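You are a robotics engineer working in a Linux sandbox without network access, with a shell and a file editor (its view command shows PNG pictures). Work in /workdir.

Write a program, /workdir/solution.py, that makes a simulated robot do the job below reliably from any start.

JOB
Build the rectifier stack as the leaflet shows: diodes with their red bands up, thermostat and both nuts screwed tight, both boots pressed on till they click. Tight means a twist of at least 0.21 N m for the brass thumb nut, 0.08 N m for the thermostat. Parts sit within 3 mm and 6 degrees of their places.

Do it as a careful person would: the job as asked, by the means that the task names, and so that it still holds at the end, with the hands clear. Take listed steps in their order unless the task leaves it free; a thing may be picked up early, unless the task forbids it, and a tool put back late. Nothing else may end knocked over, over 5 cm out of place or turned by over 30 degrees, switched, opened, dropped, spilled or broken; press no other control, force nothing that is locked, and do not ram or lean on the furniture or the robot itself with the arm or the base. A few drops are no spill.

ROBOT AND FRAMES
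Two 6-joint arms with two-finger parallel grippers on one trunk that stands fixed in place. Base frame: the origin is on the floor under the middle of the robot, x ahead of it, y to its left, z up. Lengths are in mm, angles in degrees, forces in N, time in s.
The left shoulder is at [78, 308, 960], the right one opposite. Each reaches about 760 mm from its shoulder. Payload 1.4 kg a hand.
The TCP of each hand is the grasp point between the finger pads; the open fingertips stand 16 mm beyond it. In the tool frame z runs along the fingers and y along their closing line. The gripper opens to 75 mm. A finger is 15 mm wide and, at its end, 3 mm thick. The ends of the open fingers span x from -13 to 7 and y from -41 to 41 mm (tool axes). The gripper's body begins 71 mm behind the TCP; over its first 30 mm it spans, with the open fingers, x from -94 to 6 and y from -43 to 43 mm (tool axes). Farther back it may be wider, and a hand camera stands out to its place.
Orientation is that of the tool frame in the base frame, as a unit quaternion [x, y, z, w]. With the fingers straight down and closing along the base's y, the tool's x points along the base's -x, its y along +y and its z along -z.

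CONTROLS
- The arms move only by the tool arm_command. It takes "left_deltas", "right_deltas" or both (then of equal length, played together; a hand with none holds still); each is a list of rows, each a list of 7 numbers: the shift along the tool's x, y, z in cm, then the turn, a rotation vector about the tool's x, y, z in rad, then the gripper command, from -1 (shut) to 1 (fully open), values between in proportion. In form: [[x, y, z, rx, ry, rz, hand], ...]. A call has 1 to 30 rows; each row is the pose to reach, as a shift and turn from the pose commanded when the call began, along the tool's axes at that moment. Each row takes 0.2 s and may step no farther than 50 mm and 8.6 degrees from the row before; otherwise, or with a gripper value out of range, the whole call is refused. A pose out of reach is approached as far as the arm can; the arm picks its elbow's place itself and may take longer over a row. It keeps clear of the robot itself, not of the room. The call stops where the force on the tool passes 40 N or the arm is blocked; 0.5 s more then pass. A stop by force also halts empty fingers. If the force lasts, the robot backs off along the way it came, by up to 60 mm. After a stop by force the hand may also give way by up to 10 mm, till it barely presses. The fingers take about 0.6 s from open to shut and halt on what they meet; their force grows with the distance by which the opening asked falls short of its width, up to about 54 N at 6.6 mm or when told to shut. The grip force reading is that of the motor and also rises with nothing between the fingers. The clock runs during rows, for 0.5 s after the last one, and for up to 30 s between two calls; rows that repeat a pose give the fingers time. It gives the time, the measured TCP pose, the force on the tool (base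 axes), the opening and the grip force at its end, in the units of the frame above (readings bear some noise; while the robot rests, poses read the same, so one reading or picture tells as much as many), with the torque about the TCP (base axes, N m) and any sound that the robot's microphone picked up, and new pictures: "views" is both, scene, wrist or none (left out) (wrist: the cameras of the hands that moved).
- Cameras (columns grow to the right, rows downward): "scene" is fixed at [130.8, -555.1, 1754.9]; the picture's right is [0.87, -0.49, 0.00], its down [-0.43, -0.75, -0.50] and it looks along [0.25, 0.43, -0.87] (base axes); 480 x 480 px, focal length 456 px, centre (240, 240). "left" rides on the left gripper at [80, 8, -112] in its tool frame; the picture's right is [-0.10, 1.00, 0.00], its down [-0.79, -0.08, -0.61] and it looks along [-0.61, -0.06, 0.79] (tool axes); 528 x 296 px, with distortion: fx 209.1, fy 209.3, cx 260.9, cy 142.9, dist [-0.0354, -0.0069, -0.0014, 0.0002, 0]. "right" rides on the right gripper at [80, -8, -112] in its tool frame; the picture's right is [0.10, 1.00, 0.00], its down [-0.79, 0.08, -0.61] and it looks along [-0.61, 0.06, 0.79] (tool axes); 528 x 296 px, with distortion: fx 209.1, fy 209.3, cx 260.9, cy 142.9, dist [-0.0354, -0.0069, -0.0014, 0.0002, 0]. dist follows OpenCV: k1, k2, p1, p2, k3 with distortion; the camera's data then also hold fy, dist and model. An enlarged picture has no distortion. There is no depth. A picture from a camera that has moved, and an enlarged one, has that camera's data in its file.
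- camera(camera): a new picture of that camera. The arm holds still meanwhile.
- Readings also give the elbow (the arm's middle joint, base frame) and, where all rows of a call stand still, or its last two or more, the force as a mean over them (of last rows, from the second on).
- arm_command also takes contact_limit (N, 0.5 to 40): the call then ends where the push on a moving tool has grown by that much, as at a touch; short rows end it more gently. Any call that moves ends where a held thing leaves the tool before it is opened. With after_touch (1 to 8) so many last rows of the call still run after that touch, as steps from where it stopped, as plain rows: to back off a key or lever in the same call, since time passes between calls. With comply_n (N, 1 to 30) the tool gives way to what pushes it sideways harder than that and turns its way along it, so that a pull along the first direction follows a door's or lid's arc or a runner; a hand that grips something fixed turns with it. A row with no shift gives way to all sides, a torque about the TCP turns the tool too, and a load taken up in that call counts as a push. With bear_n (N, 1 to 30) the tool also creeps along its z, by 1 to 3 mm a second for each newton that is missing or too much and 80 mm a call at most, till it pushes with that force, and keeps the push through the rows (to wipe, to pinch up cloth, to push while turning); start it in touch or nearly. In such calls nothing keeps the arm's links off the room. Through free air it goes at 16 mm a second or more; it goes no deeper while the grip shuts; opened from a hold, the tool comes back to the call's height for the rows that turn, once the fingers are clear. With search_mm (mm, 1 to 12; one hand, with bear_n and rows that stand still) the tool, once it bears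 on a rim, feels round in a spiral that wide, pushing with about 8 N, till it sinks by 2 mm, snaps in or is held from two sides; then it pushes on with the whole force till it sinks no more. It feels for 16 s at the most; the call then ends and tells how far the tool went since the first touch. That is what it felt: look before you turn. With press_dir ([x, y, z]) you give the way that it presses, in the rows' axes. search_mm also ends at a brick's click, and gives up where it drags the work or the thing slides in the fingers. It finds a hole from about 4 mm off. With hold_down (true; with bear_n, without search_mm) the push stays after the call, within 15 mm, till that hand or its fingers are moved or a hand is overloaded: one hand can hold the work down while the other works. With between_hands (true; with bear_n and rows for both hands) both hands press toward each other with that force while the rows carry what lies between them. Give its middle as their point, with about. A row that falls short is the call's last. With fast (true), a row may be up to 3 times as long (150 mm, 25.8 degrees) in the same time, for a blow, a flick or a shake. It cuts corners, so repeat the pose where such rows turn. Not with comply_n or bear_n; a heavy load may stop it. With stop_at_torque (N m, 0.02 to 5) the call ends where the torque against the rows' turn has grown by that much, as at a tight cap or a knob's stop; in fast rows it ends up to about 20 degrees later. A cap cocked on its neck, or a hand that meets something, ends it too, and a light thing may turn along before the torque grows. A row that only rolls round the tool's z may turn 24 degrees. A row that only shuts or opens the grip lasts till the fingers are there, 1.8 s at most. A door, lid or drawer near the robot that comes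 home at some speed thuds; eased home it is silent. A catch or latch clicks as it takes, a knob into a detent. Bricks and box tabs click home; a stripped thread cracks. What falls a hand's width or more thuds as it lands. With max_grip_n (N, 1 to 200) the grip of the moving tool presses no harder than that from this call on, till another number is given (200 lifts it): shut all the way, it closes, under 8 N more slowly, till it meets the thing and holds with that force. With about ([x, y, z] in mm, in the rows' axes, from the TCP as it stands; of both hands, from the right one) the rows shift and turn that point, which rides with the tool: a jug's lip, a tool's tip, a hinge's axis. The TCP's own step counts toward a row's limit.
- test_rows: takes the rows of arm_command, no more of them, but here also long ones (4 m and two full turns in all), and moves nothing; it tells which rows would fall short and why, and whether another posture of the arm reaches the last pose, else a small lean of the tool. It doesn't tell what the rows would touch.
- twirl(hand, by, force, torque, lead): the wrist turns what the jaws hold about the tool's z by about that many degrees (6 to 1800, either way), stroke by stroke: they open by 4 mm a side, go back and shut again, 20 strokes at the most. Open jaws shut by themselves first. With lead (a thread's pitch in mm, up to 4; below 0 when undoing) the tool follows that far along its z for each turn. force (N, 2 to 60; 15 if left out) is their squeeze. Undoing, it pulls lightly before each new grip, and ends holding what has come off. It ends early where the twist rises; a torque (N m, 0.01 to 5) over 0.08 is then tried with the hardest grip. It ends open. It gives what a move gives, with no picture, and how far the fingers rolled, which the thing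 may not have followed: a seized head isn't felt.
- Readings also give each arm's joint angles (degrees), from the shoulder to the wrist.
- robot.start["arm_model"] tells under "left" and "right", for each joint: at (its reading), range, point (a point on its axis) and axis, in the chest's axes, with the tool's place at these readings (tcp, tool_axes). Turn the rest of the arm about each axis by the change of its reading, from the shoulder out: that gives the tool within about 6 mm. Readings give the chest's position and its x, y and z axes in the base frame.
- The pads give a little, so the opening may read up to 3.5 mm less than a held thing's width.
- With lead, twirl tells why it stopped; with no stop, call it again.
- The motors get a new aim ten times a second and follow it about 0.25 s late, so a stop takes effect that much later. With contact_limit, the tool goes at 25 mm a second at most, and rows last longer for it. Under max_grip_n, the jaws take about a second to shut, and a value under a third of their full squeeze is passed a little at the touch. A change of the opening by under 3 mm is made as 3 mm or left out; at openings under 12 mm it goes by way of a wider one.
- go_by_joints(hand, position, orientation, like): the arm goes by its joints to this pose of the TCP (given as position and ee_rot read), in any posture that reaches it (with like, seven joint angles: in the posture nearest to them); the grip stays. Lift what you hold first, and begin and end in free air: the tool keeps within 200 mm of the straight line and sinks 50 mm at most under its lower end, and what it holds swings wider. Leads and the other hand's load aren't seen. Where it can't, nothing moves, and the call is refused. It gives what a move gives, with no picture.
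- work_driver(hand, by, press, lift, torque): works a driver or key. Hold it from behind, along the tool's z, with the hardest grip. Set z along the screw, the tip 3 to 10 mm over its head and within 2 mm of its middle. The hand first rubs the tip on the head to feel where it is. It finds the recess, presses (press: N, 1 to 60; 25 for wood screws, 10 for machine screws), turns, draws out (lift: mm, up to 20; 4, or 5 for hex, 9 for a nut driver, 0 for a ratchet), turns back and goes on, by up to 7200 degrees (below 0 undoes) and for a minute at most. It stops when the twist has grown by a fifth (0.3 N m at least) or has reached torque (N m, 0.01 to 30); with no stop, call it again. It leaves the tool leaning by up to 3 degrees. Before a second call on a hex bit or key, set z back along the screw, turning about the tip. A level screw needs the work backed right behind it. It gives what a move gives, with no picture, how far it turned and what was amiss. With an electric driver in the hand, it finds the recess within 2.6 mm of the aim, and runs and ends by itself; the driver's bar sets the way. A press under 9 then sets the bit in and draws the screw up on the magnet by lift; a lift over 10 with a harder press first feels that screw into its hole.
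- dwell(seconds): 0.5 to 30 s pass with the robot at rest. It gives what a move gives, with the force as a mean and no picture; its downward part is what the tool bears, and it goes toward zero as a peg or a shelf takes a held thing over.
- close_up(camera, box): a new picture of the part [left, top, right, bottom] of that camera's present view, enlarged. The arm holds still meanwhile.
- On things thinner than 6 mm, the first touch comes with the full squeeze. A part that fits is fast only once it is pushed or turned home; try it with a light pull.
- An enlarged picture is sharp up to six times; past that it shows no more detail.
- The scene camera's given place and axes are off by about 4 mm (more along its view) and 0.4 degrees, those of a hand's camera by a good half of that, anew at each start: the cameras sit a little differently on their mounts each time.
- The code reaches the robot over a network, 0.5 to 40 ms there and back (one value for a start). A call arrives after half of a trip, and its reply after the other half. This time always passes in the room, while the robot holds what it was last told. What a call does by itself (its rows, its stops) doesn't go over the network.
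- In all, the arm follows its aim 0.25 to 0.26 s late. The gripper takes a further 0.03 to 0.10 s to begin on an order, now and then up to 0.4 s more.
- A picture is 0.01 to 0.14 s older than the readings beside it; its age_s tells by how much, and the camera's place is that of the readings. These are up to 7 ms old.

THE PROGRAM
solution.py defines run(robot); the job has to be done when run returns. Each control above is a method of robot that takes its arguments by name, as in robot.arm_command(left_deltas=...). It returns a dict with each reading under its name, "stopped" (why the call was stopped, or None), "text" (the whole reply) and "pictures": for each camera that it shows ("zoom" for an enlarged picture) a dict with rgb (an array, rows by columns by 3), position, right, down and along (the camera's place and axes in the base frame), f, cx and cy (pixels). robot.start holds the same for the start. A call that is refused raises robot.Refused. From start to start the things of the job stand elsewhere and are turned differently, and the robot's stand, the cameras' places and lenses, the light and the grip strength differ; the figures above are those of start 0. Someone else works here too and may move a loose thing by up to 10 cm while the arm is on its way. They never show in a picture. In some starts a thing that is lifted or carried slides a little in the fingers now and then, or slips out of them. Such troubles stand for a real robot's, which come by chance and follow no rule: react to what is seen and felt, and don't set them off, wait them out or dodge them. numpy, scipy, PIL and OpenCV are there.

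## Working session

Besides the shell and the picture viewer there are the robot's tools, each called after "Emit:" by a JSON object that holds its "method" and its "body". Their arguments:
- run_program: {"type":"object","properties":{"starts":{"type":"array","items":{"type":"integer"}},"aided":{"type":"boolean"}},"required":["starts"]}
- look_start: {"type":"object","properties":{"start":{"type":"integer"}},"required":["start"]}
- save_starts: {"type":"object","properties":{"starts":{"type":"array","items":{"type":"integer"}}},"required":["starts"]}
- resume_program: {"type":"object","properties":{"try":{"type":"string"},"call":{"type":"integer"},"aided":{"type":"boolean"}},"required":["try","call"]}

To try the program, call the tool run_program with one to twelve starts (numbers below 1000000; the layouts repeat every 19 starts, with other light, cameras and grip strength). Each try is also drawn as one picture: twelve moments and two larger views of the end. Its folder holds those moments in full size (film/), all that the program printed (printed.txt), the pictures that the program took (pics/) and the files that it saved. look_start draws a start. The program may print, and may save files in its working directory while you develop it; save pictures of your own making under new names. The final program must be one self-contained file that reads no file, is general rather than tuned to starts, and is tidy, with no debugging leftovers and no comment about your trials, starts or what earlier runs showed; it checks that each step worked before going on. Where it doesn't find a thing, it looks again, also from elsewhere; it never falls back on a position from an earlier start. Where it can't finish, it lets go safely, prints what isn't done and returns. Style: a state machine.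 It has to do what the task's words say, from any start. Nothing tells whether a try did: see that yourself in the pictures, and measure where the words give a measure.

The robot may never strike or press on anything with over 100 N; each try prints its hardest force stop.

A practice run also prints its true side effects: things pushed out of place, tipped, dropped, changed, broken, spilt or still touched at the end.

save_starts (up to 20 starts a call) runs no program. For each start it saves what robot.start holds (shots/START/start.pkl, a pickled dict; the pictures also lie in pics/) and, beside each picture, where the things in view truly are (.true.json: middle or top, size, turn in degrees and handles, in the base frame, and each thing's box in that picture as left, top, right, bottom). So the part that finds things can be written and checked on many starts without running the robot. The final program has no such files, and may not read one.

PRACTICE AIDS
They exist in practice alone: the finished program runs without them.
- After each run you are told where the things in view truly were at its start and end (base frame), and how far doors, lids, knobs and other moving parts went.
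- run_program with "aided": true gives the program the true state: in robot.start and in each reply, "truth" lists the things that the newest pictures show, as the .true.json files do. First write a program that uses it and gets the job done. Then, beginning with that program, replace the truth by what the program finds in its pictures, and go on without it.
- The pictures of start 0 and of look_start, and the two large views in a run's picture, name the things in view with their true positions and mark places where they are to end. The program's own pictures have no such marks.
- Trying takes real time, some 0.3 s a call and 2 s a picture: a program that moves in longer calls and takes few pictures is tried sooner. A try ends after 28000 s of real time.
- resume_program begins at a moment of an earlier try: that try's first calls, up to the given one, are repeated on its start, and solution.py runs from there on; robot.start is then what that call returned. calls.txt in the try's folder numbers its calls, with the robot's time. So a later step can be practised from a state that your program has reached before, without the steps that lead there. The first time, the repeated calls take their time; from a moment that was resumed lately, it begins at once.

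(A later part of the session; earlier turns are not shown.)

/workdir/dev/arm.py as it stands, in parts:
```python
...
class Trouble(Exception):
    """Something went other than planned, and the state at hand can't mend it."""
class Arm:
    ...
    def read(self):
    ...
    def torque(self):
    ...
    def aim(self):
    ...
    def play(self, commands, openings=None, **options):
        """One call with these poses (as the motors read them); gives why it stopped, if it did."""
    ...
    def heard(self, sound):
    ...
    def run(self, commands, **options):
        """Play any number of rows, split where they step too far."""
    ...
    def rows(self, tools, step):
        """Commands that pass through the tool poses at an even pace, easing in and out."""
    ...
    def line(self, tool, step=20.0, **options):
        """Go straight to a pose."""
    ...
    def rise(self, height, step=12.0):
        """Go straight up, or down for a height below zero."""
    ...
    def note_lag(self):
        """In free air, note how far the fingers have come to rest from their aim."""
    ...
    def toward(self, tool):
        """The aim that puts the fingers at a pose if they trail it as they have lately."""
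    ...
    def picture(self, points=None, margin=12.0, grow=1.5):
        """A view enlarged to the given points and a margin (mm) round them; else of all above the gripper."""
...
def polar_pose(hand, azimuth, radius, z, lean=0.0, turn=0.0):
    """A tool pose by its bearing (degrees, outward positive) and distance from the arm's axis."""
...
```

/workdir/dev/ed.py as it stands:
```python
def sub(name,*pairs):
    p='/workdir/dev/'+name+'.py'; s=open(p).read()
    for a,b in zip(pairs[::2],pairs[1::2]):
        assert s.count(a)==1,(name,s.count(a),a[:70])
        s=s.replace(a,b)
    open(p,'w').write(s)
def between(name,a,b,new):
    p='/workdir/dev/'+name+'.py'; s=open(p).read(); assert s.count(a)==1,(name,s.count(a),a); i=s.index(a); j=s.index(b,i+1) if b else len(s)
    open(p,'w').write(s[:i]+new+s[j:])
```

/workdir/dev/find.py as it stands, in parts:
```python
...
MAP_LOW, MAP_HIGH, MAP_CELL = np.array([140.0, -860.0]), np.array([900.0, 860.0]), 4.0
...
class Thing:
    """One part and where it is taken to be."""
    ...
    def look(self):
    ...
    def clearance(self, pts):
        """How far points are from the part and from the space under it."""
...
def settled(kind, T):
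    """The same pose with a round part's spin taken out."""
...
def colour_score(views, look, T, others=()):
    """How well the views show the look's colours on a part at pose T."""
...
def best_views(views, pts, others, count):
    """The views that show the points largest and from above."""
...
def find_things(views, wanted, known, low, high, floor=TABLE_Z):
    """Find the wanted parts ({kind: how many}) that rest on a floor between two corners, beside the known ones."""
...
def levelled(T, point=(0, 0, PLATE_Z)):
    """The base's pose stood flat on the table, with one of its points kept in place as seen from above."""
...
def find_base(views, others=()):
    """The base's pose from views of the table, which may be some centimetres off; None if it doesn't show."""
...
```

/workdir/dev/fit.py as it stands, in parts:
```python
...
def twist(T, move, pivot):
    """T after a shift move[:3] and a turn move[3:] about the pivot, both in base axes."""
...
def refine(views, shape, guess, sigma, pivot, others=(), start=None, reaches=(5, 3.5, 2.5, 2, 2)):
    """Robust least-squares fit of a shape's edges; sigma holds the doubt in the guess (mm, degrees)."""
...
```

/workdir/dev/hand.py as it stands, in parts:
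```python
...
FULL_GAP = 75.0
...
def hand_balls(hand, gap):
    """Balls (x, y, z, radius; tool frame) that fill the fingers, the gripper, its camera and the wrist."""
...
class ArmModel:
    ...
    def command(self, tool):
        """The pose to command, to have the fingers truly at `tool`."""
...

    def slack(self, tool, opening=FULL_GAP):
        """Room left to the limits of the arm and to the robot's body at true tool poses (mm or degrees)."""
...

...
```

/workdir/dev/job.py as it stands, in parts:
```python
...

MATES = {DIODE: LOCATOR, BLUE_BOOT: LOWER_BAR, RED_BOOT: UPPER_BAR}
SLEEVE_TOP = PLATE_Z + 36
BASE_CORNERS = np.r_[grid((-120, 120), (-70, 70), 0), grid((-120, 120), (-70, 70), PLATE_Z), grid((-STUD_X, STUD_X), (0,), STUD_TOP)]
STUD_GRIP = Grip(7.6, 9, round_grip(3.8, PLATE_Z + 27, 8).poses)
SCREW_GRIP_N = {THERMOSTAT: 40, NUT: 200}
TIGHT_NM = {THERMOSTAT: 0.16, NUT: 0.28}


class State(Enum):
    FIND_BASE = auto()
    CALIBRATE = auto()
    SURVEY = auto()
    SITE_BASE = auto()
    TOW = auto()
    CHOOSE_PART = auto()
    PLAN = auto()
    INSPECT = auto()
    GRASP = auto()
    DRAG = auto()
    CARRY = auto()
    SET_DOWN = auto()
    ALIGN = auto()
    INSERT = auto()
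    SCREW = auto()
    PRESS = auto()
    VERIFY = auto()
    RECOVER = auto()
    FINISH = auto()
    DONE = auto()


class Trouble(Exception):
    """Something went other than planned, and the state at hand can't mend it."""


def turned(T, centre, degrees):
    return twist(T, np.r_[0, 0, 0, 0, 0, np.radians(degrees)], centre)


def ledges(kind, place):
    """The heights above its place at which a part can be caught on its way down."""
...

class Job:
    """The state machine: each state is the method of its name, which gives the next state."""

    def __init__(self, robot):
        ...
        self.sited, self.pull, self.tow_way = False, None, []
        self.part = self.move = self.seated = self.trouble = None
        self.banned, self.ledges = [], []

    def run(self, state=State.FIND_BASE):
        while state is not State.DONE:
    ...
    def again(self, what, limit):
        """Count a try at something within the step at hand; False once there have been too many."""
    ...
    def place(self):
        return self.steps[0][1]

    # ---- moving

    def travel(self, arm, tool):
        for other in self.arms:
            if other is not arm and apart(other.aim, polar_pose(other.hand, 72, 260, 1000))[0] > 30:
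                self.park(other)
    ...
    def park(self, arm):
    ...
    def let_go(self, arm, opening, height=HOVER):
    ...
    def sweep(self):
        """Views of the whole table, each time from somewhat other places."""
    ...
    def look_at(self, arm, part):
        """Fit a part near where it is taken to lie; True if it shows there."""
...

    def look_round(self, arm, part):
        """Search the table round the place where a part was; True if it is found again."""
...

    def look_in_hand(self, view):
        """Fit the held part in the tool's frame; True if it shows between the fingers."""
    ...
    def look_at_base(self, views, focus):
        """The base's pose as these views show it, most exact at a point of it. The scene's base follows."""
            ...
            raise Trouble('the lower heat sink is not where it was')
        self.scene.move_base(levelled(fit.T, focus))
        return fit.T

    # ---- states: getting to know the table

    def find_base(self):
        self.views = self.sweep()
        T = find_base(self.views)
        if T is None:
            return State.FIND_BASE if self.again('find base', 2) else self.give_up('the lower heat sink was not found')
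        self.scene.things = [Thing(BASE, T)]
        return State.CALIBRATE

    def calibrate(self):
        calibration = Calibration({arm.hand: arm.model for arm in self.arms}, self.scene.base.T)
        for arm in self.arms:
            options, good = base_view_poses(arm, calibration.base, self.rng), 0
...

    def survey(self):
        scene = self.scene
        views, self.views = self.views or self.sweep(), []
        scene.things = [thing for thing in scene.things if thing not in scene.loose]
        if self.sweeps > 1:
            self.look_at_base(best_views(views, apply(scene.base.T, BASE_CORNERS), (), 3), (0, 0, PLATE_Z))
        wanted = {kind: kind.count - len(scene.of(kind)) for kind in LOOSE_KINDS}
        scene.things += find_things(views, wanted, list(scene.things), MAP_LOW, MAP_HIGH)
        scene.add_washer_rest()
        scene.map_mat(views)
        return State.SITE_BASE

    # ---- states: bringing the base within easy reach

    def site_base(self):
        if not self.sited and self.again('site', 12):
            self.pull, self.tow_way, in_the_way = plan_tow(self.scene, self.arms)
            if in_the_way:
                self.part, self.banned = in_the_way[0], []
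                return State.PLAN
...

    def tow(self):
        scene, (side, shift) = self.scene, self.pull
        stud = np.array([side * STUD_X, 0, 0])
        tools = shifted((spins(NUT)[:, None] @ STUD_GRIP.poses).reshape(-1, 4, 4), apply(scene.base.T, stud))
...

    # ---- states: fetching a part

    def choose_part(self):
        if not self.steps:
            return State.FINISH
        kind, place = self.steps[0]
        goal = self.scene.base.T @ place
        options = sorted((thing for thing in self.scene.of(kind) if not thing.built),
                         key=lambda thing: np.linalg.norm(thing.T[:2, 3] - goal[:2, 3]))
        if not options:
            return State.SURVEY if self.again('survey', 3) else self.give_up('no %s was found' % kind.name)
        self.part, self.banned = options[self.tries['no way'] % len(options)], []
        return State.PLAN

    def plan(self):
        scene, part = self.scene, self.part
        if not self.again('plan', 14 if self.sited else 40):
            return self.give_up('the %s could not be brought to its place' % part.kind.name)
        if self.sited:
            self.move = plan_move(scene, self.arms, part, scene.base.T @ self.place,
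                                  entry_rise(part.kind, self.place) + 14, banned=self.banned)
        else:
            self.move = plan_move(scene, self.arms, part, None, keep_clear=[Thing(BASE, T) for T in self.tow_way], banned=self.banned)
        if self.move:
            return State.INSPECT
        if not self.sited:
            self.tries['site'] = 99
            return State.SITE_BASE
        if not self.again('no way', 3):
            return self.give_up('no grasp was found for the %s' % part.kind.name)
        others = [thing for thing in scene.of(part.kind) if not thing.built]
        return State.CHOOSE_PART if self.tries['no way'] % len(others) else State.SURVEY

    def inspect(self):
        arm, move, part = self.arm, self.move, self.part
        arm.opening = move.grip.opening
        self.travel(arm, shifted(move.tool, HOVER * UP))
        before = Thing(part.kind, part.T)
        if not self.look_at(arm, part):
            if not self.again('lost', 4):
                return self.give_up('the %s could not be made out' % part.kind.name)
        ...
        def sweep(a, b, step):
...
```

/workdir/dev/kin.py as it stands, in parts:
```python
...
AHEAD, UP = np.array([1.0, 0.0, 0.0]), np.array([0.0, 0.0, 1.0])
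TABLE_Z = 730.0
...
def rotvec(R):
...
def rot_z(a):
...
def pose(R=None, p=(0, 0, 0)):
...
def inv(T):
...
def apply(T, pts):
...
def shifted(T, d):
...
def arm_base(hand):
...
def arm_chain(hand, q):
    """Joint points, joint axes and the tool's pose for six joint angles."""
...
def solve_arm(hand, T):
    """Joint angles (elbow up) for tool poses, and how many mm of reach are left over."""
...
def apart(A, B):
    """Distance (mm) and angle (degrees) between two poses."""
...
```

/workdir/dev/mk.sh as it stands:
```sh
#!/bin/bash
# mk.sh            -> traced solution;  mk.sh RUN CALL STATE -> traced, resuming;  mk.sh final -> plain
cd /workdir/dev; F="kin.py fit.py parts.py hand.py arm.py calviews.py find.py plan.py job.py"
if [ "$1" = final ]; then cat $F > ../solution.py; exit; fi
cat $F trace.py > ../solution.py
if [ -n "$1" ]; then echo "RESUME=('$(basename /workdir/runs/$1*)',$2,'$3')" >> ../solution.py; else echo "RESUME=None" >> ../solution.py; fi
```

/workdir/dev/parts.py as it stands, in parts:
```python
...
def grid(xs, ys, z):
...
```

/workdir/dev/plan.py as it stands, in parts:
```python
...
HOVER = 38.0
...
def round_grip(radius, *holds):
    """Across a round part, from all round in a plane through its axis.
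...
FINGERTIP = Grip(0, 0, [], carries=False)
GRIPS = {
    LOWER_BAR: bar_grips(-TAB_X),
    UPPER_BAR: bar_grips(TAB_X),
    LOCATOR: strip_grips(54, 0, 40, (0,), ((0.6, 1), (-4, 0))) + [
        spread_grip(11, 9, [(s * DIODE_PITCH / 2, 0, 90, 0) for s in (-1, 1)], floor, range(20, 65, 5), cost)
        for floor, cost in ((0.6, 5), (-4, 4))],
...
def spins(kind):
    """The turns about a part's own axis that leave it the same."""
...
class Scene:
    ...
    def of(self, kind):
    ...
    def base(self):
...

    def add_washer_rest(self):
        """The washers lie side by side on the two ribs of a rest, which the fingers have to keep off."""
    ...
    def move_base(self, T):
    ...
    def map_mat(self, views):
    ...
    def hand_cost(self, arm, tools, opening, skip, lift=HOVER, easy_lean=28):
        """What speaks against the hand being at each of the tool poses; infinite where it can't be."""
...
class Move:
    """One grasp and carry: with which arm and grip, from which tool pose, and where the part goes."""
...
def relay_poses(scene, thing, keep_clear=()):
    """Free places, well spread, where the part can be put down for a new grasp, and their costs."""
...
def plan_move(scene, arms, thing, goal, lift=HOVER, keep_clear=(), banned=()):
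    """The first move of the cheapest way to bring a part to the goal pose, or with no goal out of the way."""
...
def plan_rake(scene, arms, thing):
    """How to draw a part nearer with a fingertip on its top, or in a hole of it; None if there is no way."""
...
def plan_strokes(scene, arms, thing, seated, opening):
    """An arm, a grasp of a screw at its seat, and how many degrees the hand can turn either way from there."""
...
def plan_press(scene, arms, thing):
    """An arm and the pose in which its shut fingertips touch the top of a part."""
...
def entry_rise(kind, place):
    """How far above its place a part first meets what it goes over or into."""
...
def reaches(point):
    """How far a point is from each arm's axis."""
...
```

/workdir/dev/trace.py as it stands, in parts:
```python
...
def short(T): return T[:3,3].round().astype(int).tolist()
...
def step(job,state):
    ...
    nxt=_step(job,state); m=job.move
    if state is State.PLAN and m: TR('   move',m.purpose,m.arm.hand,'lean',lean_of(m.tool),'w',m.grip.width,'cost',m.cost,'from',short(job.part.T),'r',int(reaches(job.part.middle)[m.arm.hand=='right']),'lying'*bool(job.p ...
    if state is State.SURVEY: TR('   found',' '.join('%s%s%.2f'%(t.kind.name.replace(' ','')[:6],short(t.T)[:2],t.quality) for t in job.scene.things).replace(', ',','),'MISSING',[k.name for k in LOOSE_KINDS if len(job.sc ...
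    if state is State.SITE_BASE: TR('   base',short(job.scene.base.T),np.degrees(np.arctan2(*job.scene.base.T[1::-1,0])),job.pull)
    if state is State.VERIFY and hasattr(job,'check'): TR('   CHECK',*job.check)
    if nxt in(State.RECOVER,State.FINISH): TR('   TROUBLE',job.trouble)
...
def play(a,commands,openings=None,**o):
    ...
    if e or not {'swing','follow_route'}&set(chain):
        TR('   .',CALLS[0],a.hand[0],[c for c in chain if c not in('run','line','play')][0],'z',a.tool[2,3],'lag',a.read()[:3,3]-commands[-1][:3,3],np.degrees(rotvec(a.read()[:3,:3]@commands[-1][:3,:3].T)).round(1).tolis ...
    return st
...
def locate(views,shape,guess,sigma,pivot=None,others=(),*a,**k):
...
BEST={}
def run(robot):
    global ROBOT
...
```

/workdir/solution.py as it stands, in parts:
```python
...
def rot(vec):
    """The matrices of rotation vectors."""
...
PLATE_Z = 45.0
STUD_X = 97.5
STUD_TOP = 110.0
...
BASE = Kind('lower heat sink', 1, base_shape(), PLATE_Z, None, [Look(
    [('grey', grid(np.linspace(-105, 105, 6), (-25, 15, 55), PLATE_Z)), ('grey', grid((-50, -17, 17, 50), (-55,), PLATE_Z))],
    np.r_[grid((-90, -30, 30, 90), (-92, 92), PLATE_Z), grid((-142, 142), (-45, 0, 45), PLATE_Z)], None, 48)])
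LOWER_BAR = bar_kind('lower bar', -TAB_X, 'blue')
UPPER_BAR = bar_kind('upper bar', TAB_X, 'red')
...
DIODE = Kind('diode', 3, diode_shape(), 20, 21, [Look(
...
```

```bash
cd /workdir/dev; cat > /tmp/e1.py <<'EOF'
exec(open('/workdir/dev/ed.py').read())
between('job','MATES = {','class Job:','''MATES = {DIODE: LOCATOR, BLUE_BOOT: LOWER_BAR, RED_BOOT: UPPER_BAR}
SLEEVE_TOP = PLATE_Z + 36
BASE_CORNERS = np.r_[grid((-120, 120), (-70, 70), 0), grid((-120, 120), (-70, 70), PLATE_Z), grid((-STUD_X, STUD_X), (0,), STUD_TOP)]
STUD_GRIP = round_grip(4, (PLATE_Z + 27, 8))
LOOSE_RISE = {THERMOSTAT: 3, NUT: 9, BLUE_BOOT: 4, RED_BOOT: 4}
SCREW_GRIP_N = {THERMOSTAT: 40, NUT: 200}
TIGHT_NM = {THERMOSTAT: 0.15, NUT: 0.29}


class State(Enum):
    FIND_BASE = auto()
    CALIBRATE = auto()
    SURVEY = auto()
    SITE_BASE = auto()
    TOW = auto()
    CHOOSE_PART = auto()
    PLAN = auto()
    INSPECT = auto()
    SEARCH = auto()
    RAKE = auto()
    GRASP = auto()
    DRAG = auto()
    CARRY = auto()
    SET_DOWN = auto()
    ALIGN = auto()
    INSERT = auto()
    LOWER = auto()
    VERIFY = auto()
    SCREW = auto()
    PRESS = auto()
    RECOVER = auto()
    FINISH = auto()
    DONE = auto()


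def turned(T, centre, degrees):
    return twist(T, np.r_[0, 0, 0, 0, 0, np.radians(degrees)], centre)


def ledges(kind, place):
    """The heights above its place at which a part can be caught on its way down."""
    return [entry_rise(kind, place)] + ([SLEEVE_TOP - place[2, 3]] if kind.radius is None else [])


def rise_of(kind, T, goal):
    """How far above its goal a part is: a long one at its higher end."""
    return apply(inv(goal) @ T, grid((0,) if kind.radius else (-STUD_X, STUD_X), (0,), 0))[:, 2].max()


''')
sub('job','''        self.part = self.move = self.seated = self.trouble = None
        self.banned, self.ledges = [], []
''','''        self.part = self.move = self.seated = self.trouble = None
        self.banned, self.ledges = [], []
        self.just_seen = self.fastened = False
''',
'''        return self.steps[0][1]

''','''        return self.steps[0][1]

    @property
    def goal(self):
        return self.scene.base.T @ self.place

''')
between('job','    def look_round(self','    def look_in_hand','''    def find(self, views, kinds, low, high):
        """Add to the scene the missing parts of these kinds that show between two corners, on the table or on the stack."""
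        scene = self.scene
        corners = scene.base.corners[:, :2]
        areas = [(low, high, TABLE_Z)]
        if self.sited and (low < corners.max(0)).all() and (corners.min(0) < high).all():
            areas += [(corners.min(0), corners.max(0), floor) for floor in scene.floors()]
        for area in areas:
            scene.things += find_things(views, {kind: kind.count - len(scene.of(kind)) for kind in kinds}, list(scene.things), *area)

''')
sub('job','''        self.scene.move_base(levelled(fit.T, focus))
        return fit.T
''','''        self.scene.move_base(levelled(fit.T, focus))
        return fit.T

    def look_at_place(self, arm, points):
        """A close view of some points at the place in work, and the pose that this place has in it."""
        scene, place = self.scene, self.place
        wide, close = arm.picture(), arm.picture(points, margin=8)
        focus = apply(inv(scene.base.T), points.mean(0))
        frame = self.look_at_base([wide, close], focus)
        if self.part.kind in MATES:
            mate = scene.of(MATES[self.part.kind])[0]
            fit = refine([close, wide], mate.kind.shape, frame @ mate.place, (0.8, 0.8, 0.5, 0.3, 0.3, 0.4), apply(frame, focus),
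                         scene.others(mate))
            frame = fit.T @ inv(mate.place) if fit.share > 0.4 else frame
        return close, frame @ place
''')
between('job','    def survey(self):','    # ---- states: bringing','''    def survey(self):
        scene = self.scene
        views, self.views = self.views or self.sweep(), []
        scene.things = [thing for thing in scene.things if thing not in scene.loose]
        if self.sweeps > 1:
            try:
                self.look_at_base(best_views(views, apply(scene.base.T, BASE_CORNERS), (), 3), (0, 0, PLATE_Z))
            except Trouble:
                T = find_base(views)
                if T is None:
                    raise
                scene.move_base(T)
        self.find(views, LOOSE_KINDS, MAP_LOW, MAP_HIGH)
        scene.add_washer_rest()
        scene.map_mat(views)
        self.part = None
        return State.SITE_BASE

''')
between('job','    # ---- states: fetching a part','def run(robot)','''    # ---- states: fetching a part

    def choose_part(self):
        if not self.steps:
            return State.FINISH
        kind = self.steps[0][0]
        options = sorted((thing for thing in self.scene.of(kind) if not thing.built), key=lambda thing: apart(thing.T, self.goal)[0])
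        if not options:
            return State.SURVEY if self.again('survey', 3) else self.give_up('no %s was found' % kind.name)
        self.part, self.banned = options[self.tries['no way'] % len(options)], []
        return State.PLAN

    def plan(self):
        scene, part = self.scene, self.part
        if not self.again('plan', 24 if self.sited else 40):
            return self.give_up('the %s could not be brought to its place' % part.kind.name)
        if self.sited:
            move = plan_move(scene, self.arms, part, self.goal, entry_rise(part.kind, self.place) + 14, banned=self.banned)
        else:
            move = plan_move(scene, self.arms, part, None, keep_clear=[Thing(BASE, T) for T in self.tow_way], banned=self.banned)
        if move is None or len(self.banned) > 1 and min(reaches(part.middle)) > 600:
            move = plan_rake(scene, self.arms, part) or move
        if move:
            self.move = move
            return State.INSPECT
        if not self.sited:
            self.tries['site'] = 99
            return State.SITE_BASE
        if not self.again('no way', 3):
            return self.give_up('no grasp was found for the %s' % part.kind.name)
        others = [thing for thing in scene.of(part.kind) if not thing.built]
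        return State.CHOOSE_PART if self.tries['no way'] % len(others) else State.SURVEY

    def inspect(self):
        """Go over the part, and set the grasp by a close look."""
        arm, move, part = self.arm, self.move, self.part
        hover, then = shifted(move.tool, HOVER * UP), State.RAKE if move.purpose == 'rake' else State.GRASP
        seen, self.just_seen = self.just_seen and max(np.divide(apart(arm.tool, hover), (40, 20))) < 1, False
        arm.opening = move.grip.opening
        self.travel(arm, hover)
        if seen:
            return then
        before = Thing(part.kind, part.T)
        if not self.look_at(arm, part):
            self.banned.append(move.tool)
            return State.SEARCH
        if part.kind.radius and (then is State.RAKE or not part.lying):
            tool = shifted(move.tool, part.middle - before.middle)
        else:
            tool = part.T @ inv(before.T) @ move.tool
        distance, angle = apart(tool, move.tool)
        if distance > 12 or angle > 25 or np.isinf(self.scene.hand_cost(arm, tool[None], move.grip.opening, [part], 25)[0]):
            self.just_seen = True
            return State.PLAN
        move.tool = tool
        return then

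    def search(self):
        """Look round the place where the part was last, from three sides."""
        arm, part, scene = self.arm, self.part, self.scene
        if not self.again('search', 14):
            return self.give_up('the %s could not be made out' % part.kind.name)
        views, middle = [arm.picture()], part.middle
        azimuth = np.degrees(np.arctan2(*(middle - arm_base(arm.hand))[1::-1])) * arm.side
        radius = np.linalg.norm((middle - arm_base(arm.hand))[:2])
        arm.opening = 0
        for by in (-14, 14):
            self.travel(arm, polar_pose(arm.hand, np.clip(azimuth + by, -55, 70), np.clip(radius - 110, 240, 450), 930, 7))
            views.append(arm.picture(grow=4))
        scene.things.remove(part)
        known = list(scene.things)
        self.find(views, [part.kind], middle[:2] - 170, middle[:2] + 170)
        found = [thing for thing in scene.things if thing not in known]
        if not found:
            self.part = None
            return State.SURVEY
        self.part = min(found, key=lambda thing: np.linalg.norm(thing.middle - middle))
        if np.linalg.norm(self.part.middle - middle) > 10:
            self.banned = []
        return State.PLAN if self.sited else State.SITE_BASE

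    def rake(self):
        """Draw the part nearer under a fingertip, which the wrist bears down."""
        arm, move, part = self.arm, self.move, self.part
        shift = (move.target[:3, 3] - part.T[:3, 3]) * (1, 1, 0)
        pressing = [arm.model.nodded(shifted(move.tool, share * shift), 6) for share in np.linspace(0, 1, 5)]
        if not arm.line(move.tool, 8) and not arm.line(pressing[0], 4):
            arm.run(arm.rows(pressing, 4))
            arm.line(shifted(move.tool, shift), 4)
            part.T = shifted(part.T, shift)
        self.let_go(arm, 0)
        self.banned = []
        return State.SEARCH

    def grasp(self):
        arm, move, part = self.arm, self.move, self.part
        arm.lags = [np.zeros(6)]
        for height, step in ((5, 10), (0, 4)):
            arm.note_lag()
            tool = shifted(move.tool, height * UP)
            missed = arm.line(arm.toward(tool), step) or apart(arm.tool, tool)[0] > 3.5 + height / 2
            if missed:
                break
        error = apply(inv(move.tool), arm.tool[:3, 3])
        if missed or not self.fits_grip(arm.grip(0, max_grip_n=30 if part.kind.radius else 200)):
            self.banned.append(move.tool)
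            self.let_go(arm, move.grip.opening)
            return State.PLAN
        arm.hold = shifted(inv(move.tool) @ part.T, -error * (1, 0, 1))
        if move.purpose == 'drag':
            return State.DRAG
        if arm.rise(30, 8) or not self.fits_grip(arm.gap):
            raise Trouble('the %s did not come up' % part.kind.name)
        return State.CARRY

    def fits_grip(self, gap):
        return -5 < gap - self.move.grip.width < 3.5

    def drag(self):
        arm, move, part = self.arm, self.move, self.part
        shift = (move.target[:3, 3] - part.T[:3, 3]) * (1, 1, 0)
        start = arm.tool
        arm.line(shifted(arm.aim, shift + UP), 6)
        part.T = shifted(part.T, (arm.tool[:3, 3] - start[:3, 3]) * (1, 1, 0))
        self.let_go(arm, move.grip.opening)
        self.banned = []
        return State.SEARCH

    def carry(self):
        arm, move, part = self.arm, self.move, self.part
        self.look_in_hand(arm.picture(Thing(part.kind, arm.tool @ arm.hold).corners, margin=10))
        if move.purpose != 'build':
            return State.SET_DOWN
        self.ledges = ledges(part.kind, self.place)
        tool, cost = self.best_spin(self.goal, self.ledges[0] + 14)
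        if np.isinf(cost):
            move.target = None
            return State.SET_DOWN
        self.travel(arm, shifted(tool, (self.ledges[0] + 14) * UP))
        arm.lags = [np.zeros(6)] if part.kind.radius else []
        arm.note_lag()
        self.tries['tap'] = 0
        return State.ALIGN

    def best_spin(self, target, lift, near=None):
        """Of the tool poses that have the held part at a target, the best or the nearest to another, and its cost."""
        arm, part = self.arm, self.part
        turns = pose(rot_z(np.radians(np.arange(360)))) if near is not None and part.kind.radius else spins(part.kind)
        tools = target @ turns @ inv(arm.hold)
        if near is not None:
            tools = min(tools, key=lambda T: apart(T, near)[1])[None]
        costs = self.scene.hand_cost(arm, shifted(tools, (self.move.grip.sink + 1.5) * UP), self.move.grip.opening, [part], lift, 20)
        return tools[costs.argmin()], costs.min()

    def release_height(self, tool):
        """How far above a tool pose the fingers keep off what is below them."""
        balls = hand_balls(self.arm.hand, self.move.grip.width + 4)
        heights = np.arange(0, 12, 0.5)
        pts = apply(tool, balls[:, :3]) + heights[:, None, None] * UP
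        return heights[np.argmax(self.scene.clearance(pts, balls[:, 3], [self.part]).min(1) > -0.3)]

    def set_down(self):
        """Put the held part on the table: where the move has it go, else at any free place."""
        arm, move, part = self.arm, self.move, self.part
        tool, cost = (None, np.inf) if move.target is None else self.best_spin(move.target, 30)
        if np.isinf(cost):
            poses, prices = relay_poses(self.scene, part, [Thing(BASE, T) for T in self.tow_way])
            options = [(*self.best_spin(T, 30), price + np.linalg.norm(T[:2, 3] - (400, arm.tool[1, 3])) / 100)
                       for T, price in zip(poses, prices)]
            tool, cost, _ = min(options, key=lambda option: option[1] + option[2], default=(None, np.inf, 0))
        if np.isinf(cost):
            raise Trouble('there is no room to put down the %s' % part.kind.name)
        target = tool @ arm.hold
        self.travel(arm, shifted(tool, 30 * UP))
        self.look_in_hand(arm.picture(Thing(part.kind, arm.tool @ arm.hold).corners, margin=10))
        tool = self.best_spin(target, 30, tool)[0]
        tool = shifted(tool, self.release_height(tool) * UP)
        arm.lags = []
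        for height, step in ((5, 10), (-0.7, 2.5)):
            arm.note_lag()
            if arm.line(arm.toward(shifted(tool, height * UP)), step):
                break
        part.T = settled(part.kind, target)
        self.let_go(arm, move.grip.opening)
        self.banned = []
        if not self.look_at(arm, part):
            return State.SEARCH
        return State.PLAN if self.sited else State.SITE_BASE

    # ---- states: building it in

    def align(self):
        """Look at the held part and at what it goes on, and work out where the hand has it in its place."""
        arm, part, ledge = self.arm, self.part, self.ledges[0]
        if not self.fits_grip(arm.gap):
            raise Trouble('the %s slipped out' % part.kind.name)
        part.T = arm.tool @ arm.hold
        entry = self.goal[:3, 3] + np.outer((ledge, max(ledge - 25, 0)), UP)
        view, goal = self.look_at_place(arm, np.r_[part.corners, entry])
        self.look_in_hand(view)
        self.seated = self.best_spin(goal, ledge, arm.tool)[0]
        distance, angle = apart(arm.tool, shifted(self.seated, self.height() * UP))
        if (distance > 6 or angle > 4) and self.again('align', 8):
            self.hover(ledge + 9)
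            return State.ALIGN
        return State.INSERT

    def height(self):
        """How far the hand is above where it has the part in its place."""
        return self.arm.tool[2, 3] - self.seated[2, 3]

    def sink(self, height, step, aside=(0, 0)):
        """Take the held part to a height above its place."""
        stopped = self.arm.line(self.arm.toward(shifted(self.seated, (*aside, height))), step)
        if stopped:
            raise Trouble(stopped)

    def hover(self, height, aside=(0, 0)):
        self.sink(height, 6, aside)
        self.arm.note_lag()

    def insert(self):
        """Tap the part on the next ledge, each time a little elsewhere, till it goes past."""
        arm, part, ledge = self.arm, self.part, self.ledges[0]
        for _ in range(3 if part.kind.radius else 1):
            if not self.again('tap', 24):
                raise Trouble('the %s does not go on' % part.kind.name)
            count = max(self.tries['tap'] - 2, 0)
            aside = 0.45 * np.sqrt(count) * np.array([np.cos(2.4 * count), np.sin(2.4 * count)])
            self.hover(ledge + 3, aside)
            self.sink(ledge - 5, 2, aside)
            height = self.height()
            if part.kind.radius is None and height < ledge - 2:
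                goal = self.seated @ arm.hold
                self.look_in_hand(arm.picture(Thing(part.kind, arm.tool @ arm.hold).corners, margin=8))
                height = rise_of(part.kind, part.T, goal)
            if height < ledge - 2.5:
                self.ledges.pop(0)
                self.tries['tap'] = 0
                if not self.ledges:
                    return State.LOWER
                break
        self.hover(self.ledges[0] + 7)
        return State.ALIGN

    def lower(self):
        """Take the part down till it rests or is held up, and let go of it."""
        arm, part = self.arm, self.part
        end = max(self.release_height(self.seated), LOOSE_RISE.get(part.kind, 0) - 0.5)
        start = self.height()
        for height in np.linspace(start, end, int(max(start - end, 0) / 9) + 2)[1:]:
            self.sink(height, 4)
            if self.height() > height + 3:
                break
        part.T, self.fastened = self.goal, False
        self.let_go(arm, self.move.grip.width + 9, max(entry_rise(part.kind, self.place) - self.height(), 30))
        return State.VERIFY

    def verify(self):
        """See how the part sits at its place, and choose what it still needs."""
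        arm, part, scene = self.arm, self.part, self.scene
        if not self.again('verify', 12):
            return self.give_up('the %s does not sit right' % part.kind.name)
        part.T, part.place, part.built = self.goal, self.place, False
        view, goal = self.look_at_place(arm, np.r_[part.corners, part.corners + 10 * UP])
        others, loose = scene.others(part), 0 if self.fastened else LOOSE_RISE.get(part.kind, 0)
        fit = locate([view], part.kind.shape, shifted(goal, loose * UP), (0.6, 0.6, 2, 1, 1, 0.4), None, others, 10)
        if fit.merit < 0.6:
            rises = (0, 6) + tuple(ledges(part.kind, self.place))
            wide = max((locate([view], part.kind.shape, shifted(goal, rise * UP), (1.5, 1.5, 5, 5, 5, 1), None, others, 30) for rise in rises),
                       key=lambda f: f.merit)
            fit = wide if wide.merit > fit.merit + 0.1 else fit
        self.check = (fit.merit, colour_score([view], part.look, fit.T, others), (inv(goal) @ fit.T)[:3, 3], rise_of(part.kind, fit.T, goal) - loose,
                      np.degrees(np.arccos(min(goal[:3, 2] @ fit.T[:3, 2], 1))))
        if fit.merit < 0.3:
            return State.SEARCH
        if rise_of(part.kind, fit.T, goal) > loose + 3:
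            part.T, self.banned = settled(part.kind, fit.T), []
            return State.PLAN
        part.built = True
        if part.kind in LOOSE_RISE and not self.fastened:
            return State.SCREW if part.kind in TIGHT_NM else State.PRESS
        self.steps.pop(0)
        self.tries.clear()
        self.part = None
        return State.CHOOSE_PART

    def approach(self, arm, tool, grip):
        """Bring an empty hand over a pose at the part in its place; gives that pose as a fresh look has it."""
        if arm is None:
            raise Trouble('no hand gets at the %s' % self.part.kind.name)
        self.move, arm.opening = Move(arm, grip, tool, None, 'fasten', 0), grip.opening
        before = self.goal
        self.travel(arm, shifted(tool, HOVER * UP))
        return shifted(tool, self.look_at_place(arm, self.part.corners)[1][:3, 3] - before[:3, 3])

    def screw(self):
        """Turn the part stroke by stroke till it holds the twist asked for."""
        kind, grip, tight = self.part.kind, GRIPS[self.part.kind][0], TIGHT_NM[self.part.kind]
        arm, planned, half = plan_strokes(self.scene, self.arms, self.part, self.goal, grip.opening)
        centre = self.goal[:3, 3]
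        tool = self.approach(arm, planned, grip)
        centre = centre + tool[:3, 3] - planned[:3, 3]

        def turn(first, last, step):
            angles = np.linspace(first, last, int(abs(last - first) / step) + 2)
            return [arm.model.command(shifted(turned(tool, centre, a), (1 + a / half / 2) * UP)) for a in angles]

        def angle():
            return np.degrees(rotvec(arm.aim[:3, :3] @ tool[:3, :3].T)[2])

        if arm.line(shifted(tool, UP), 8):
            raise Trouble('the hand met something on its way to the %s' % kind.name)
        for _ in range(int(2500 / half)):
            back = [arm.commanded] + turn(angle(), half, 20)
            arm.play(back + back[-1:] * 4, [grip.width + 9] * (len(back) + 2) + [0, 0], fast=True, max_grip_n=SCREW_GRIP_N[kind])
            if not self.fits_grip(arm.gap):
                raise Trouble('the fingers missed the %s' % kind.name)
            if arm.run(turn(half, -half, 8)[1:], stop_at_torque=0.7 * tight):
                arm.run(turn(angle(), angle() - 14, 4)[1:])
            if abs(arm.torque[2]) > tight:
                self.fastened = True
                self.let_go(arm, grip.width + 9, 30)
                return State.VERIFY
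        raise Trouble('the %s does not get tight' % kind.name)

    def press(self):
        """Push the part down with the shut fingertips till it clicks."""
        arm, tool = plan_press(self.scene, self.arms, self.part)
        tool = self.approach(arm, tool, FINGERTIP)
        for height in np.arange(3, -14, -2.5):
            stopped = arm.line(shifted(tool, height * UP), 8 if height == 3 else 2.5)
            self.fastened |= arm.heard('snap')
            if stopped or self.fastened or arm.tool[2, 3] - arm.aim[2, 3] > 9:
                break
        self.let_go(arm, 0, 45)
        return State.VERIFY

    # ---- states: trouble, and the end

    def give_up(self, reason):
        self.trouble = reason
        return State.FINISH

    def recover(self):
        """Get the hands free and clear, then find out where the part in work is."""
        if not self.again('recover', 8):
            return State.FINISH
        part = self.part
        for arm in self.arms:
            if arm.hold is not None:
                part.T = arm.tool @ arm.hold
                if self.fits_grip(arm.gap):
                    arm.rise(30)
                    self.move.target, self.move.purpose = None, 'relay'
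                    return State.SET_DOWN
                arm.hold = None
            if arm.tool[2, 3] < 900:
                self.let_go(arm, self.move.grip.opening if part and self.move else arm.gap + 10, 45)
        if part is None or self.move is None:
            return State.SURVEY
        at_place = part.kind is self.steps[0][0] and np.linalg.norm(part.T[:2, 3] - self.goal[:2, 3]) < 12
        return State.VERIFY if at_place else State.SEARCH

    def finish(self):
        if self.steps:
            print('Stopped: %s.' % self.trouble)
            print('Not done: ' + ', '.join(kind.name for kind, _ in self.steps))
        else:
            print('The rectifier stack is built.')
        if self.move and self.arm.hold is not None:
            self.move.target = None
            self.step(State.SET_DOWN)
        for arm in self.arms:
            if arm.hold is not None:
                self.let_go(arm, FULL_GAP)
            self.park(arm)
        return State.DONE


''')
sub('job',"    def tow(self):\n        scene, (side, shift) = self.scene, self.pull\n","    def tow(self):\n        scene, (side, shift), self.part = self.scene, self.pull, None\n")
sub('hand','''    def slack(self, tool''','''    def nodded(self, tool, degrees):
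        """A tool pose with the wrist bent down farther."""
        q = solve_arm(self.hand, self.command(tool))[0]
        return self.tool(arm_chain(self.hand, q + np.radians([0, 0, 0, degrees, 0, 0]))[2])

    def slack(self, tool''')
sub('plan','''    def add_washer_rest(self):''','''    def floors(self):
        """The heights on the stack at which a fallen part can come to lie."""
        tops = [thing.corners[:, 2].max() for thing in self.things if thing.built and thing.kind in (LOCATOR, COOLER)]
        return [TABLE_Z + PLATE_Z] + tops[-1:]

    def add_washer_rest(self):''')
sub('trace',"    if state is State.VERIFY and hasattr(job,'check'): TR('   CHECK',*job.check)","    if state is State.VERIFY and hasattr(job,'check'): TR('   CHECK',*job.check); del job.check\n    if state is State.SEARCH and job.part: TR('   at',short(job.part.T),'lying'*bool(job.part.lying),job.part.quality)",
"    if state is State.PLAN and m:","    if state is State.PLAN and nxt is State.INSPECT:")
EOF
python3 /tmp/e1.py; sed -n 15,58p kin.py; cat t_plan.py; cat fake.py
```

```text
def unit(v):
    v = np.asarray(v, float)
    return v / np.linalg.norm(v)


def rot(vec):
    """The matrices of rotation vectors."""
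    vec = np.asarray(vec, float)
    turns = np.linalg.norm(vec, axis=-1)[..., None, None] / np.pi
    K = vec[..., [[0, 2, 1], [2, 0, 0], [1, 0, 0]]] * [[0, -1, 1], [1, 0, -1], [-1, 1, 0]]
    return np.eye(3) + np.sinc(turns) * K + np.sinc(turns / 2) ** 2 / 2 * K @ K


def rotvec(R):
    return Rotation.from_matrix(R).as_rotvec()


def rot_z(a):
    c, s = np.cos(a), np.sin(a)
    return np.array([[c, -s, 0], [s, c, 0], [0, 0, 1.0]])


def rot_y(a):
    c, s = np.cos(a), np.sin(a)
    return np.array([[c, 0, s], [0, 1.0, 0], [-s, 0, c]])


def rot_x(a):
    c, s = np.cos(a), np.sin(a)
    return np.array([[1.0, 0, 0], [0, c, -s], [0, s, c]])


def pose(R=None, p=(0, 0, 0)):
    R = np.eye(3) if R is None else R
    T = np.zeros(R.shape[:-2] + (4, 4))
    T[..., :3, :3], T[..., :3, 3], T[..., 3, 3] = R, p, 1
    return T


def inv(T):
    return pose(T[:3, :3].T, -T[:3, :3].T @ T[:3, 3])


def apply(T, pts):
from data import *
import time
load('kin','fit','parts','hand','arm','find','plan')
S=pickle.load(open('states.pkl','rb')); K={k.name:k for k in LOOSE_KINDS+(BASE,)}
def world(s):
    sc=Scene(); sc.things=[Thing(K[n],T) for n,T in S[s]['things']]; sc.open_mat=S[s]['mat']; sc.add_washer_rest(); arms=[]
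    for h in SIDE:
        a=Dummy(); a.hand=h; a.side=SIDE[h]; a.model=ArmModel(h); a.model.x=S[s]['x'][h]; a.model.fingers=S[s]['fingers'][h]@pose(None,(-.9,0,2.3)); arms.append(a)
    return sc,arms
def lean(T): return np.degrees(np.arccos(-np.clip(T[2,2],-1,1)))*np.sign(-T[2,0])
def dry(sc,arms):
    out=[]
    for k in range(10):
        pull,way,block=plan_tow(sc,arms)
        if pull is None: break
        for t in block:
            m=plan_move(sc,arms,t,None,keep_clear=[Thing(BASE,T) for T in way])
            out.append('clear '+t.kind.name[:4]+('' if m else 'FAIL'))
            if m: t.T=settled(t.kind,m.target)
        sc.base.T=towed(sc.base.T,*pull)[-1]; out.append('tow%+d%s'%(pull[0],pull[1][:2].astype(int).tolist()))
    out.append('at %s %d c%.0f'%(sc.base.T[:2,3].astype(int).tolist(),np.degrees(np.arctan2(*sc.base.T[1::-1,0])),site_cost(sc.base.T,far_approaches(sc,arms))))
    for kind,place in STEPS:
        c=[t for t in sc.of(kind) if not t.built]
        if not c: out.append(kind.name+':missing'); continue
        goal=sc.base.T@place; t=min(c,key=lambda t:np.linalg.norm(t.T[:2,3]-goal[:2,3])); o=''
        for k in range(6):
            m=plan_move(sc,arms,t,goal,entry_rise(kind,place)+14)
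            if m is None: o+='FAIL(r%d)'%min(np.linalg.norm(t.middle[:2]-arm_base(h)[:2]) for h in SIDE); break
            o+='%s%s%d%s '%(m.purpose[0],m.arm.hand[0].upper(),lean(m.tool),'' if m.grip.width in(54,50,2*kind.shape.drums[0][2] if kind.radius else 0) else 'w%d'%m.grip.width); t.T=settled(kind,m.target)
            if m.purpose=='build': break
        if o.count(' ')>1 or 'FAIL' in o or m.cost>6: out.append('%s:%s'%(''.join(w[:3] for w in kind.name.split()),o.strip()))
        t.T=goal; t.built=True
    return out
if __name__=='__main__':
  for s in map(int,sys.argv[1:]):
    sc,arms=world(s); t0=time.process_time(); print(s,' | '.join(dry(sc,arms)),'%.0fs'%(time.process_time()-t0),flush=True)
# kinematic stand-in: checks rows and limits, returns blank pictures
import pickle,numpy as np
class Fake:
    class Refused(Exception): pass
    def __init__(s,g,start,truth=None):
        s.g=g; s.start=dict(pickle.load(open(f'/workdir/shots/{start}/start.pkl','rb')))
        import json; d=json.load(open(f'/workdir/shots/{start}/pics/000_scene.true.json')); s.start['truth']=d if isinstance(d,list) else d['things']
        s.st=dict(s.start); s.n=0
        s.T={h:g['pose'](g['Rotation'].from_quat(s.st[h+'_ee_rot']).as_matrix(),s.st[h+'_position']) for h in g['SIDE']}
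    def arm_command(s,**k):
        g=s.g; s.n+=1
        for h in g['SIDE']:
            if h+'_deltas' not in k: continue
            rows=k[h+'_deltas']; assert len(rows)<=30; last=s.T[h]
            for r in rows:
                T=s.T[h]@g['pose'](g['rot'](r[3:6]),np.array(r[:3])*10); d,a=g['apart'](last,T); assert d<50 and a<8.6,(d,a); last=T
                if g['slack'](h,T)<0 or T[2,3]<860: print('limit',h,T[:3,3].round(),g['slack'](h,T))
            s.T[h]=T; s.st[h+'_position']=T[:3,3].tolist(); s.st[h+'_ee_rot']=g['Rotation'].from_matrix(T[:3,:3]).as_quat().tolist(); s.st[h+'_finger_gap']=(r[6]+1)*37.5
        return dict(s.st)
    def close_up(s,camera,box):
        C=s.T[camera]@s.g['camera_mount'](camera); k=528/(box[2]-box[0]); s.n+=1
        return dict(pictures=dict(zoom=dict(rgb=np.zeros((296,528,3),'u1'),position=C[:3,3],right=C[:3,0],down=C[:3,1],along=C[:3,2],f=209*k,cx=(260.9-box[0])*k,cy=(142.9-box[1])*k)))
```

```bash
cd /workdir/dev; cat > /tmp/e2.py <<'EOF'
exec(open('/workdir/dev/ed.py').read())
sub('job',"pose(rot_z(np.radians(np.arange(360))))","pose(rot(np.radians(np.arange(360))[:, None] * UP))",
"        part.T, self.fastened = self.goal, False\n","        part.T = self.goal\n",
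"        self.ledges = ledges(part.kind, self.place)\n        tool, cost","        self.ledges, self.fastened = ledges(part.kind, self.place), False\n        tool, cost",
"                self.tries['tap'] = 0\n                if not self.ledges:","                self.seated, self.tries['tap'] = shifted(self.seated, (*aside, 0)), 0\n                if not self.ledges:")
sub('trace',"[c for c in chain if c not in('run','line','play')][0]","[c for c in chain if c not in('run','line','play','sink')][0]")
EOF
python3 /tmp/e2.py; ./mk.sh; python3 -m pyflakes ../solution.py 2>&1 | head; python3 -c "
import ast;ast.parse(open('/workdir/solution.py').read())"
cat > sum.sh <<'EOF'
#!/bin/bash
# one line per built part: the states that are out of the ordinary
for d in /workdir/runs/$1; do echo "== $(basename $d)"; python3 - $d $2 <<'P'
import sys,re
cur=[]; last=None; taps=0; part=''; allp=len(sys.argv)>2
def flush(n):
    global cur,taps
    if taps>(2 if part.split()[-1:] in(['bar'],['locator'],['sink']) else 1): cur.append('taps%d'%taps)
    if cur: print(' ',n,part+':',*cur)
    cur=[]; taps=0
for l in open(sys.argv[1]+'/trace.txt'):
    w=l.split()
    if not w: continue
    if w[0].isdigit():
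        n,st=w[0],w[1]
        if st=='CHOOSE_PART' and last=='VERIFY': flush(n)
        if w[2:]: part=' '.join(w[2:])
        if st in('SURVEY','RECOVER','FIND_BASE') and int(n)>95 or st in('TOW','RAKE') or st=='SEARCH' and last not in('DRAG','RAKE'): cur.append(n+st[:5])
        elif st=='PLAN' and last in('INSPECT','GRASP','VERIFY'): cur.append(n+last[:4]+'x')
        last=st
    elif w[0]=='.' and ('stopped' in l and 'torque' not in l or 'heard' in l and 'snap' not in l): cur.append(w[1]+w[3][:5]+':'+l[l.index('stopped' if 'stopped' in l else 'heard'):].split(':')[1][:22].strip())
    elif w[0]=='.' and len(w)>3 and w[3]=='insert': taps+=1
    elif w[0]=='move' and w[1] not in('build','rake'): cur.append(n+w[1][:3])
    elif w[0] in('TROUBLE','REFUSED','Traceback') and w[1]!='None': cur.append('!'+' '.join(w[1:])[:70])
    elif w[0]=='found' and not l.strip().endswith('[]'): cur.append(l[l.index('MISSING'):].strip())
    elif w[0]=='CHECK':
        v=[float(x) for x in re.findall(r'-?[\d.]+',l)]
        if allp or v[0]<.45 or abs(v[5])>2 or v[6]>3: cur.append('CHECK'+' '.join(w[1:]))
    elif w[0]=='END': flush(''); print(' ',l.strip())
P
done
EOF
```

```text
python3.13: No module named pyflakes
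```

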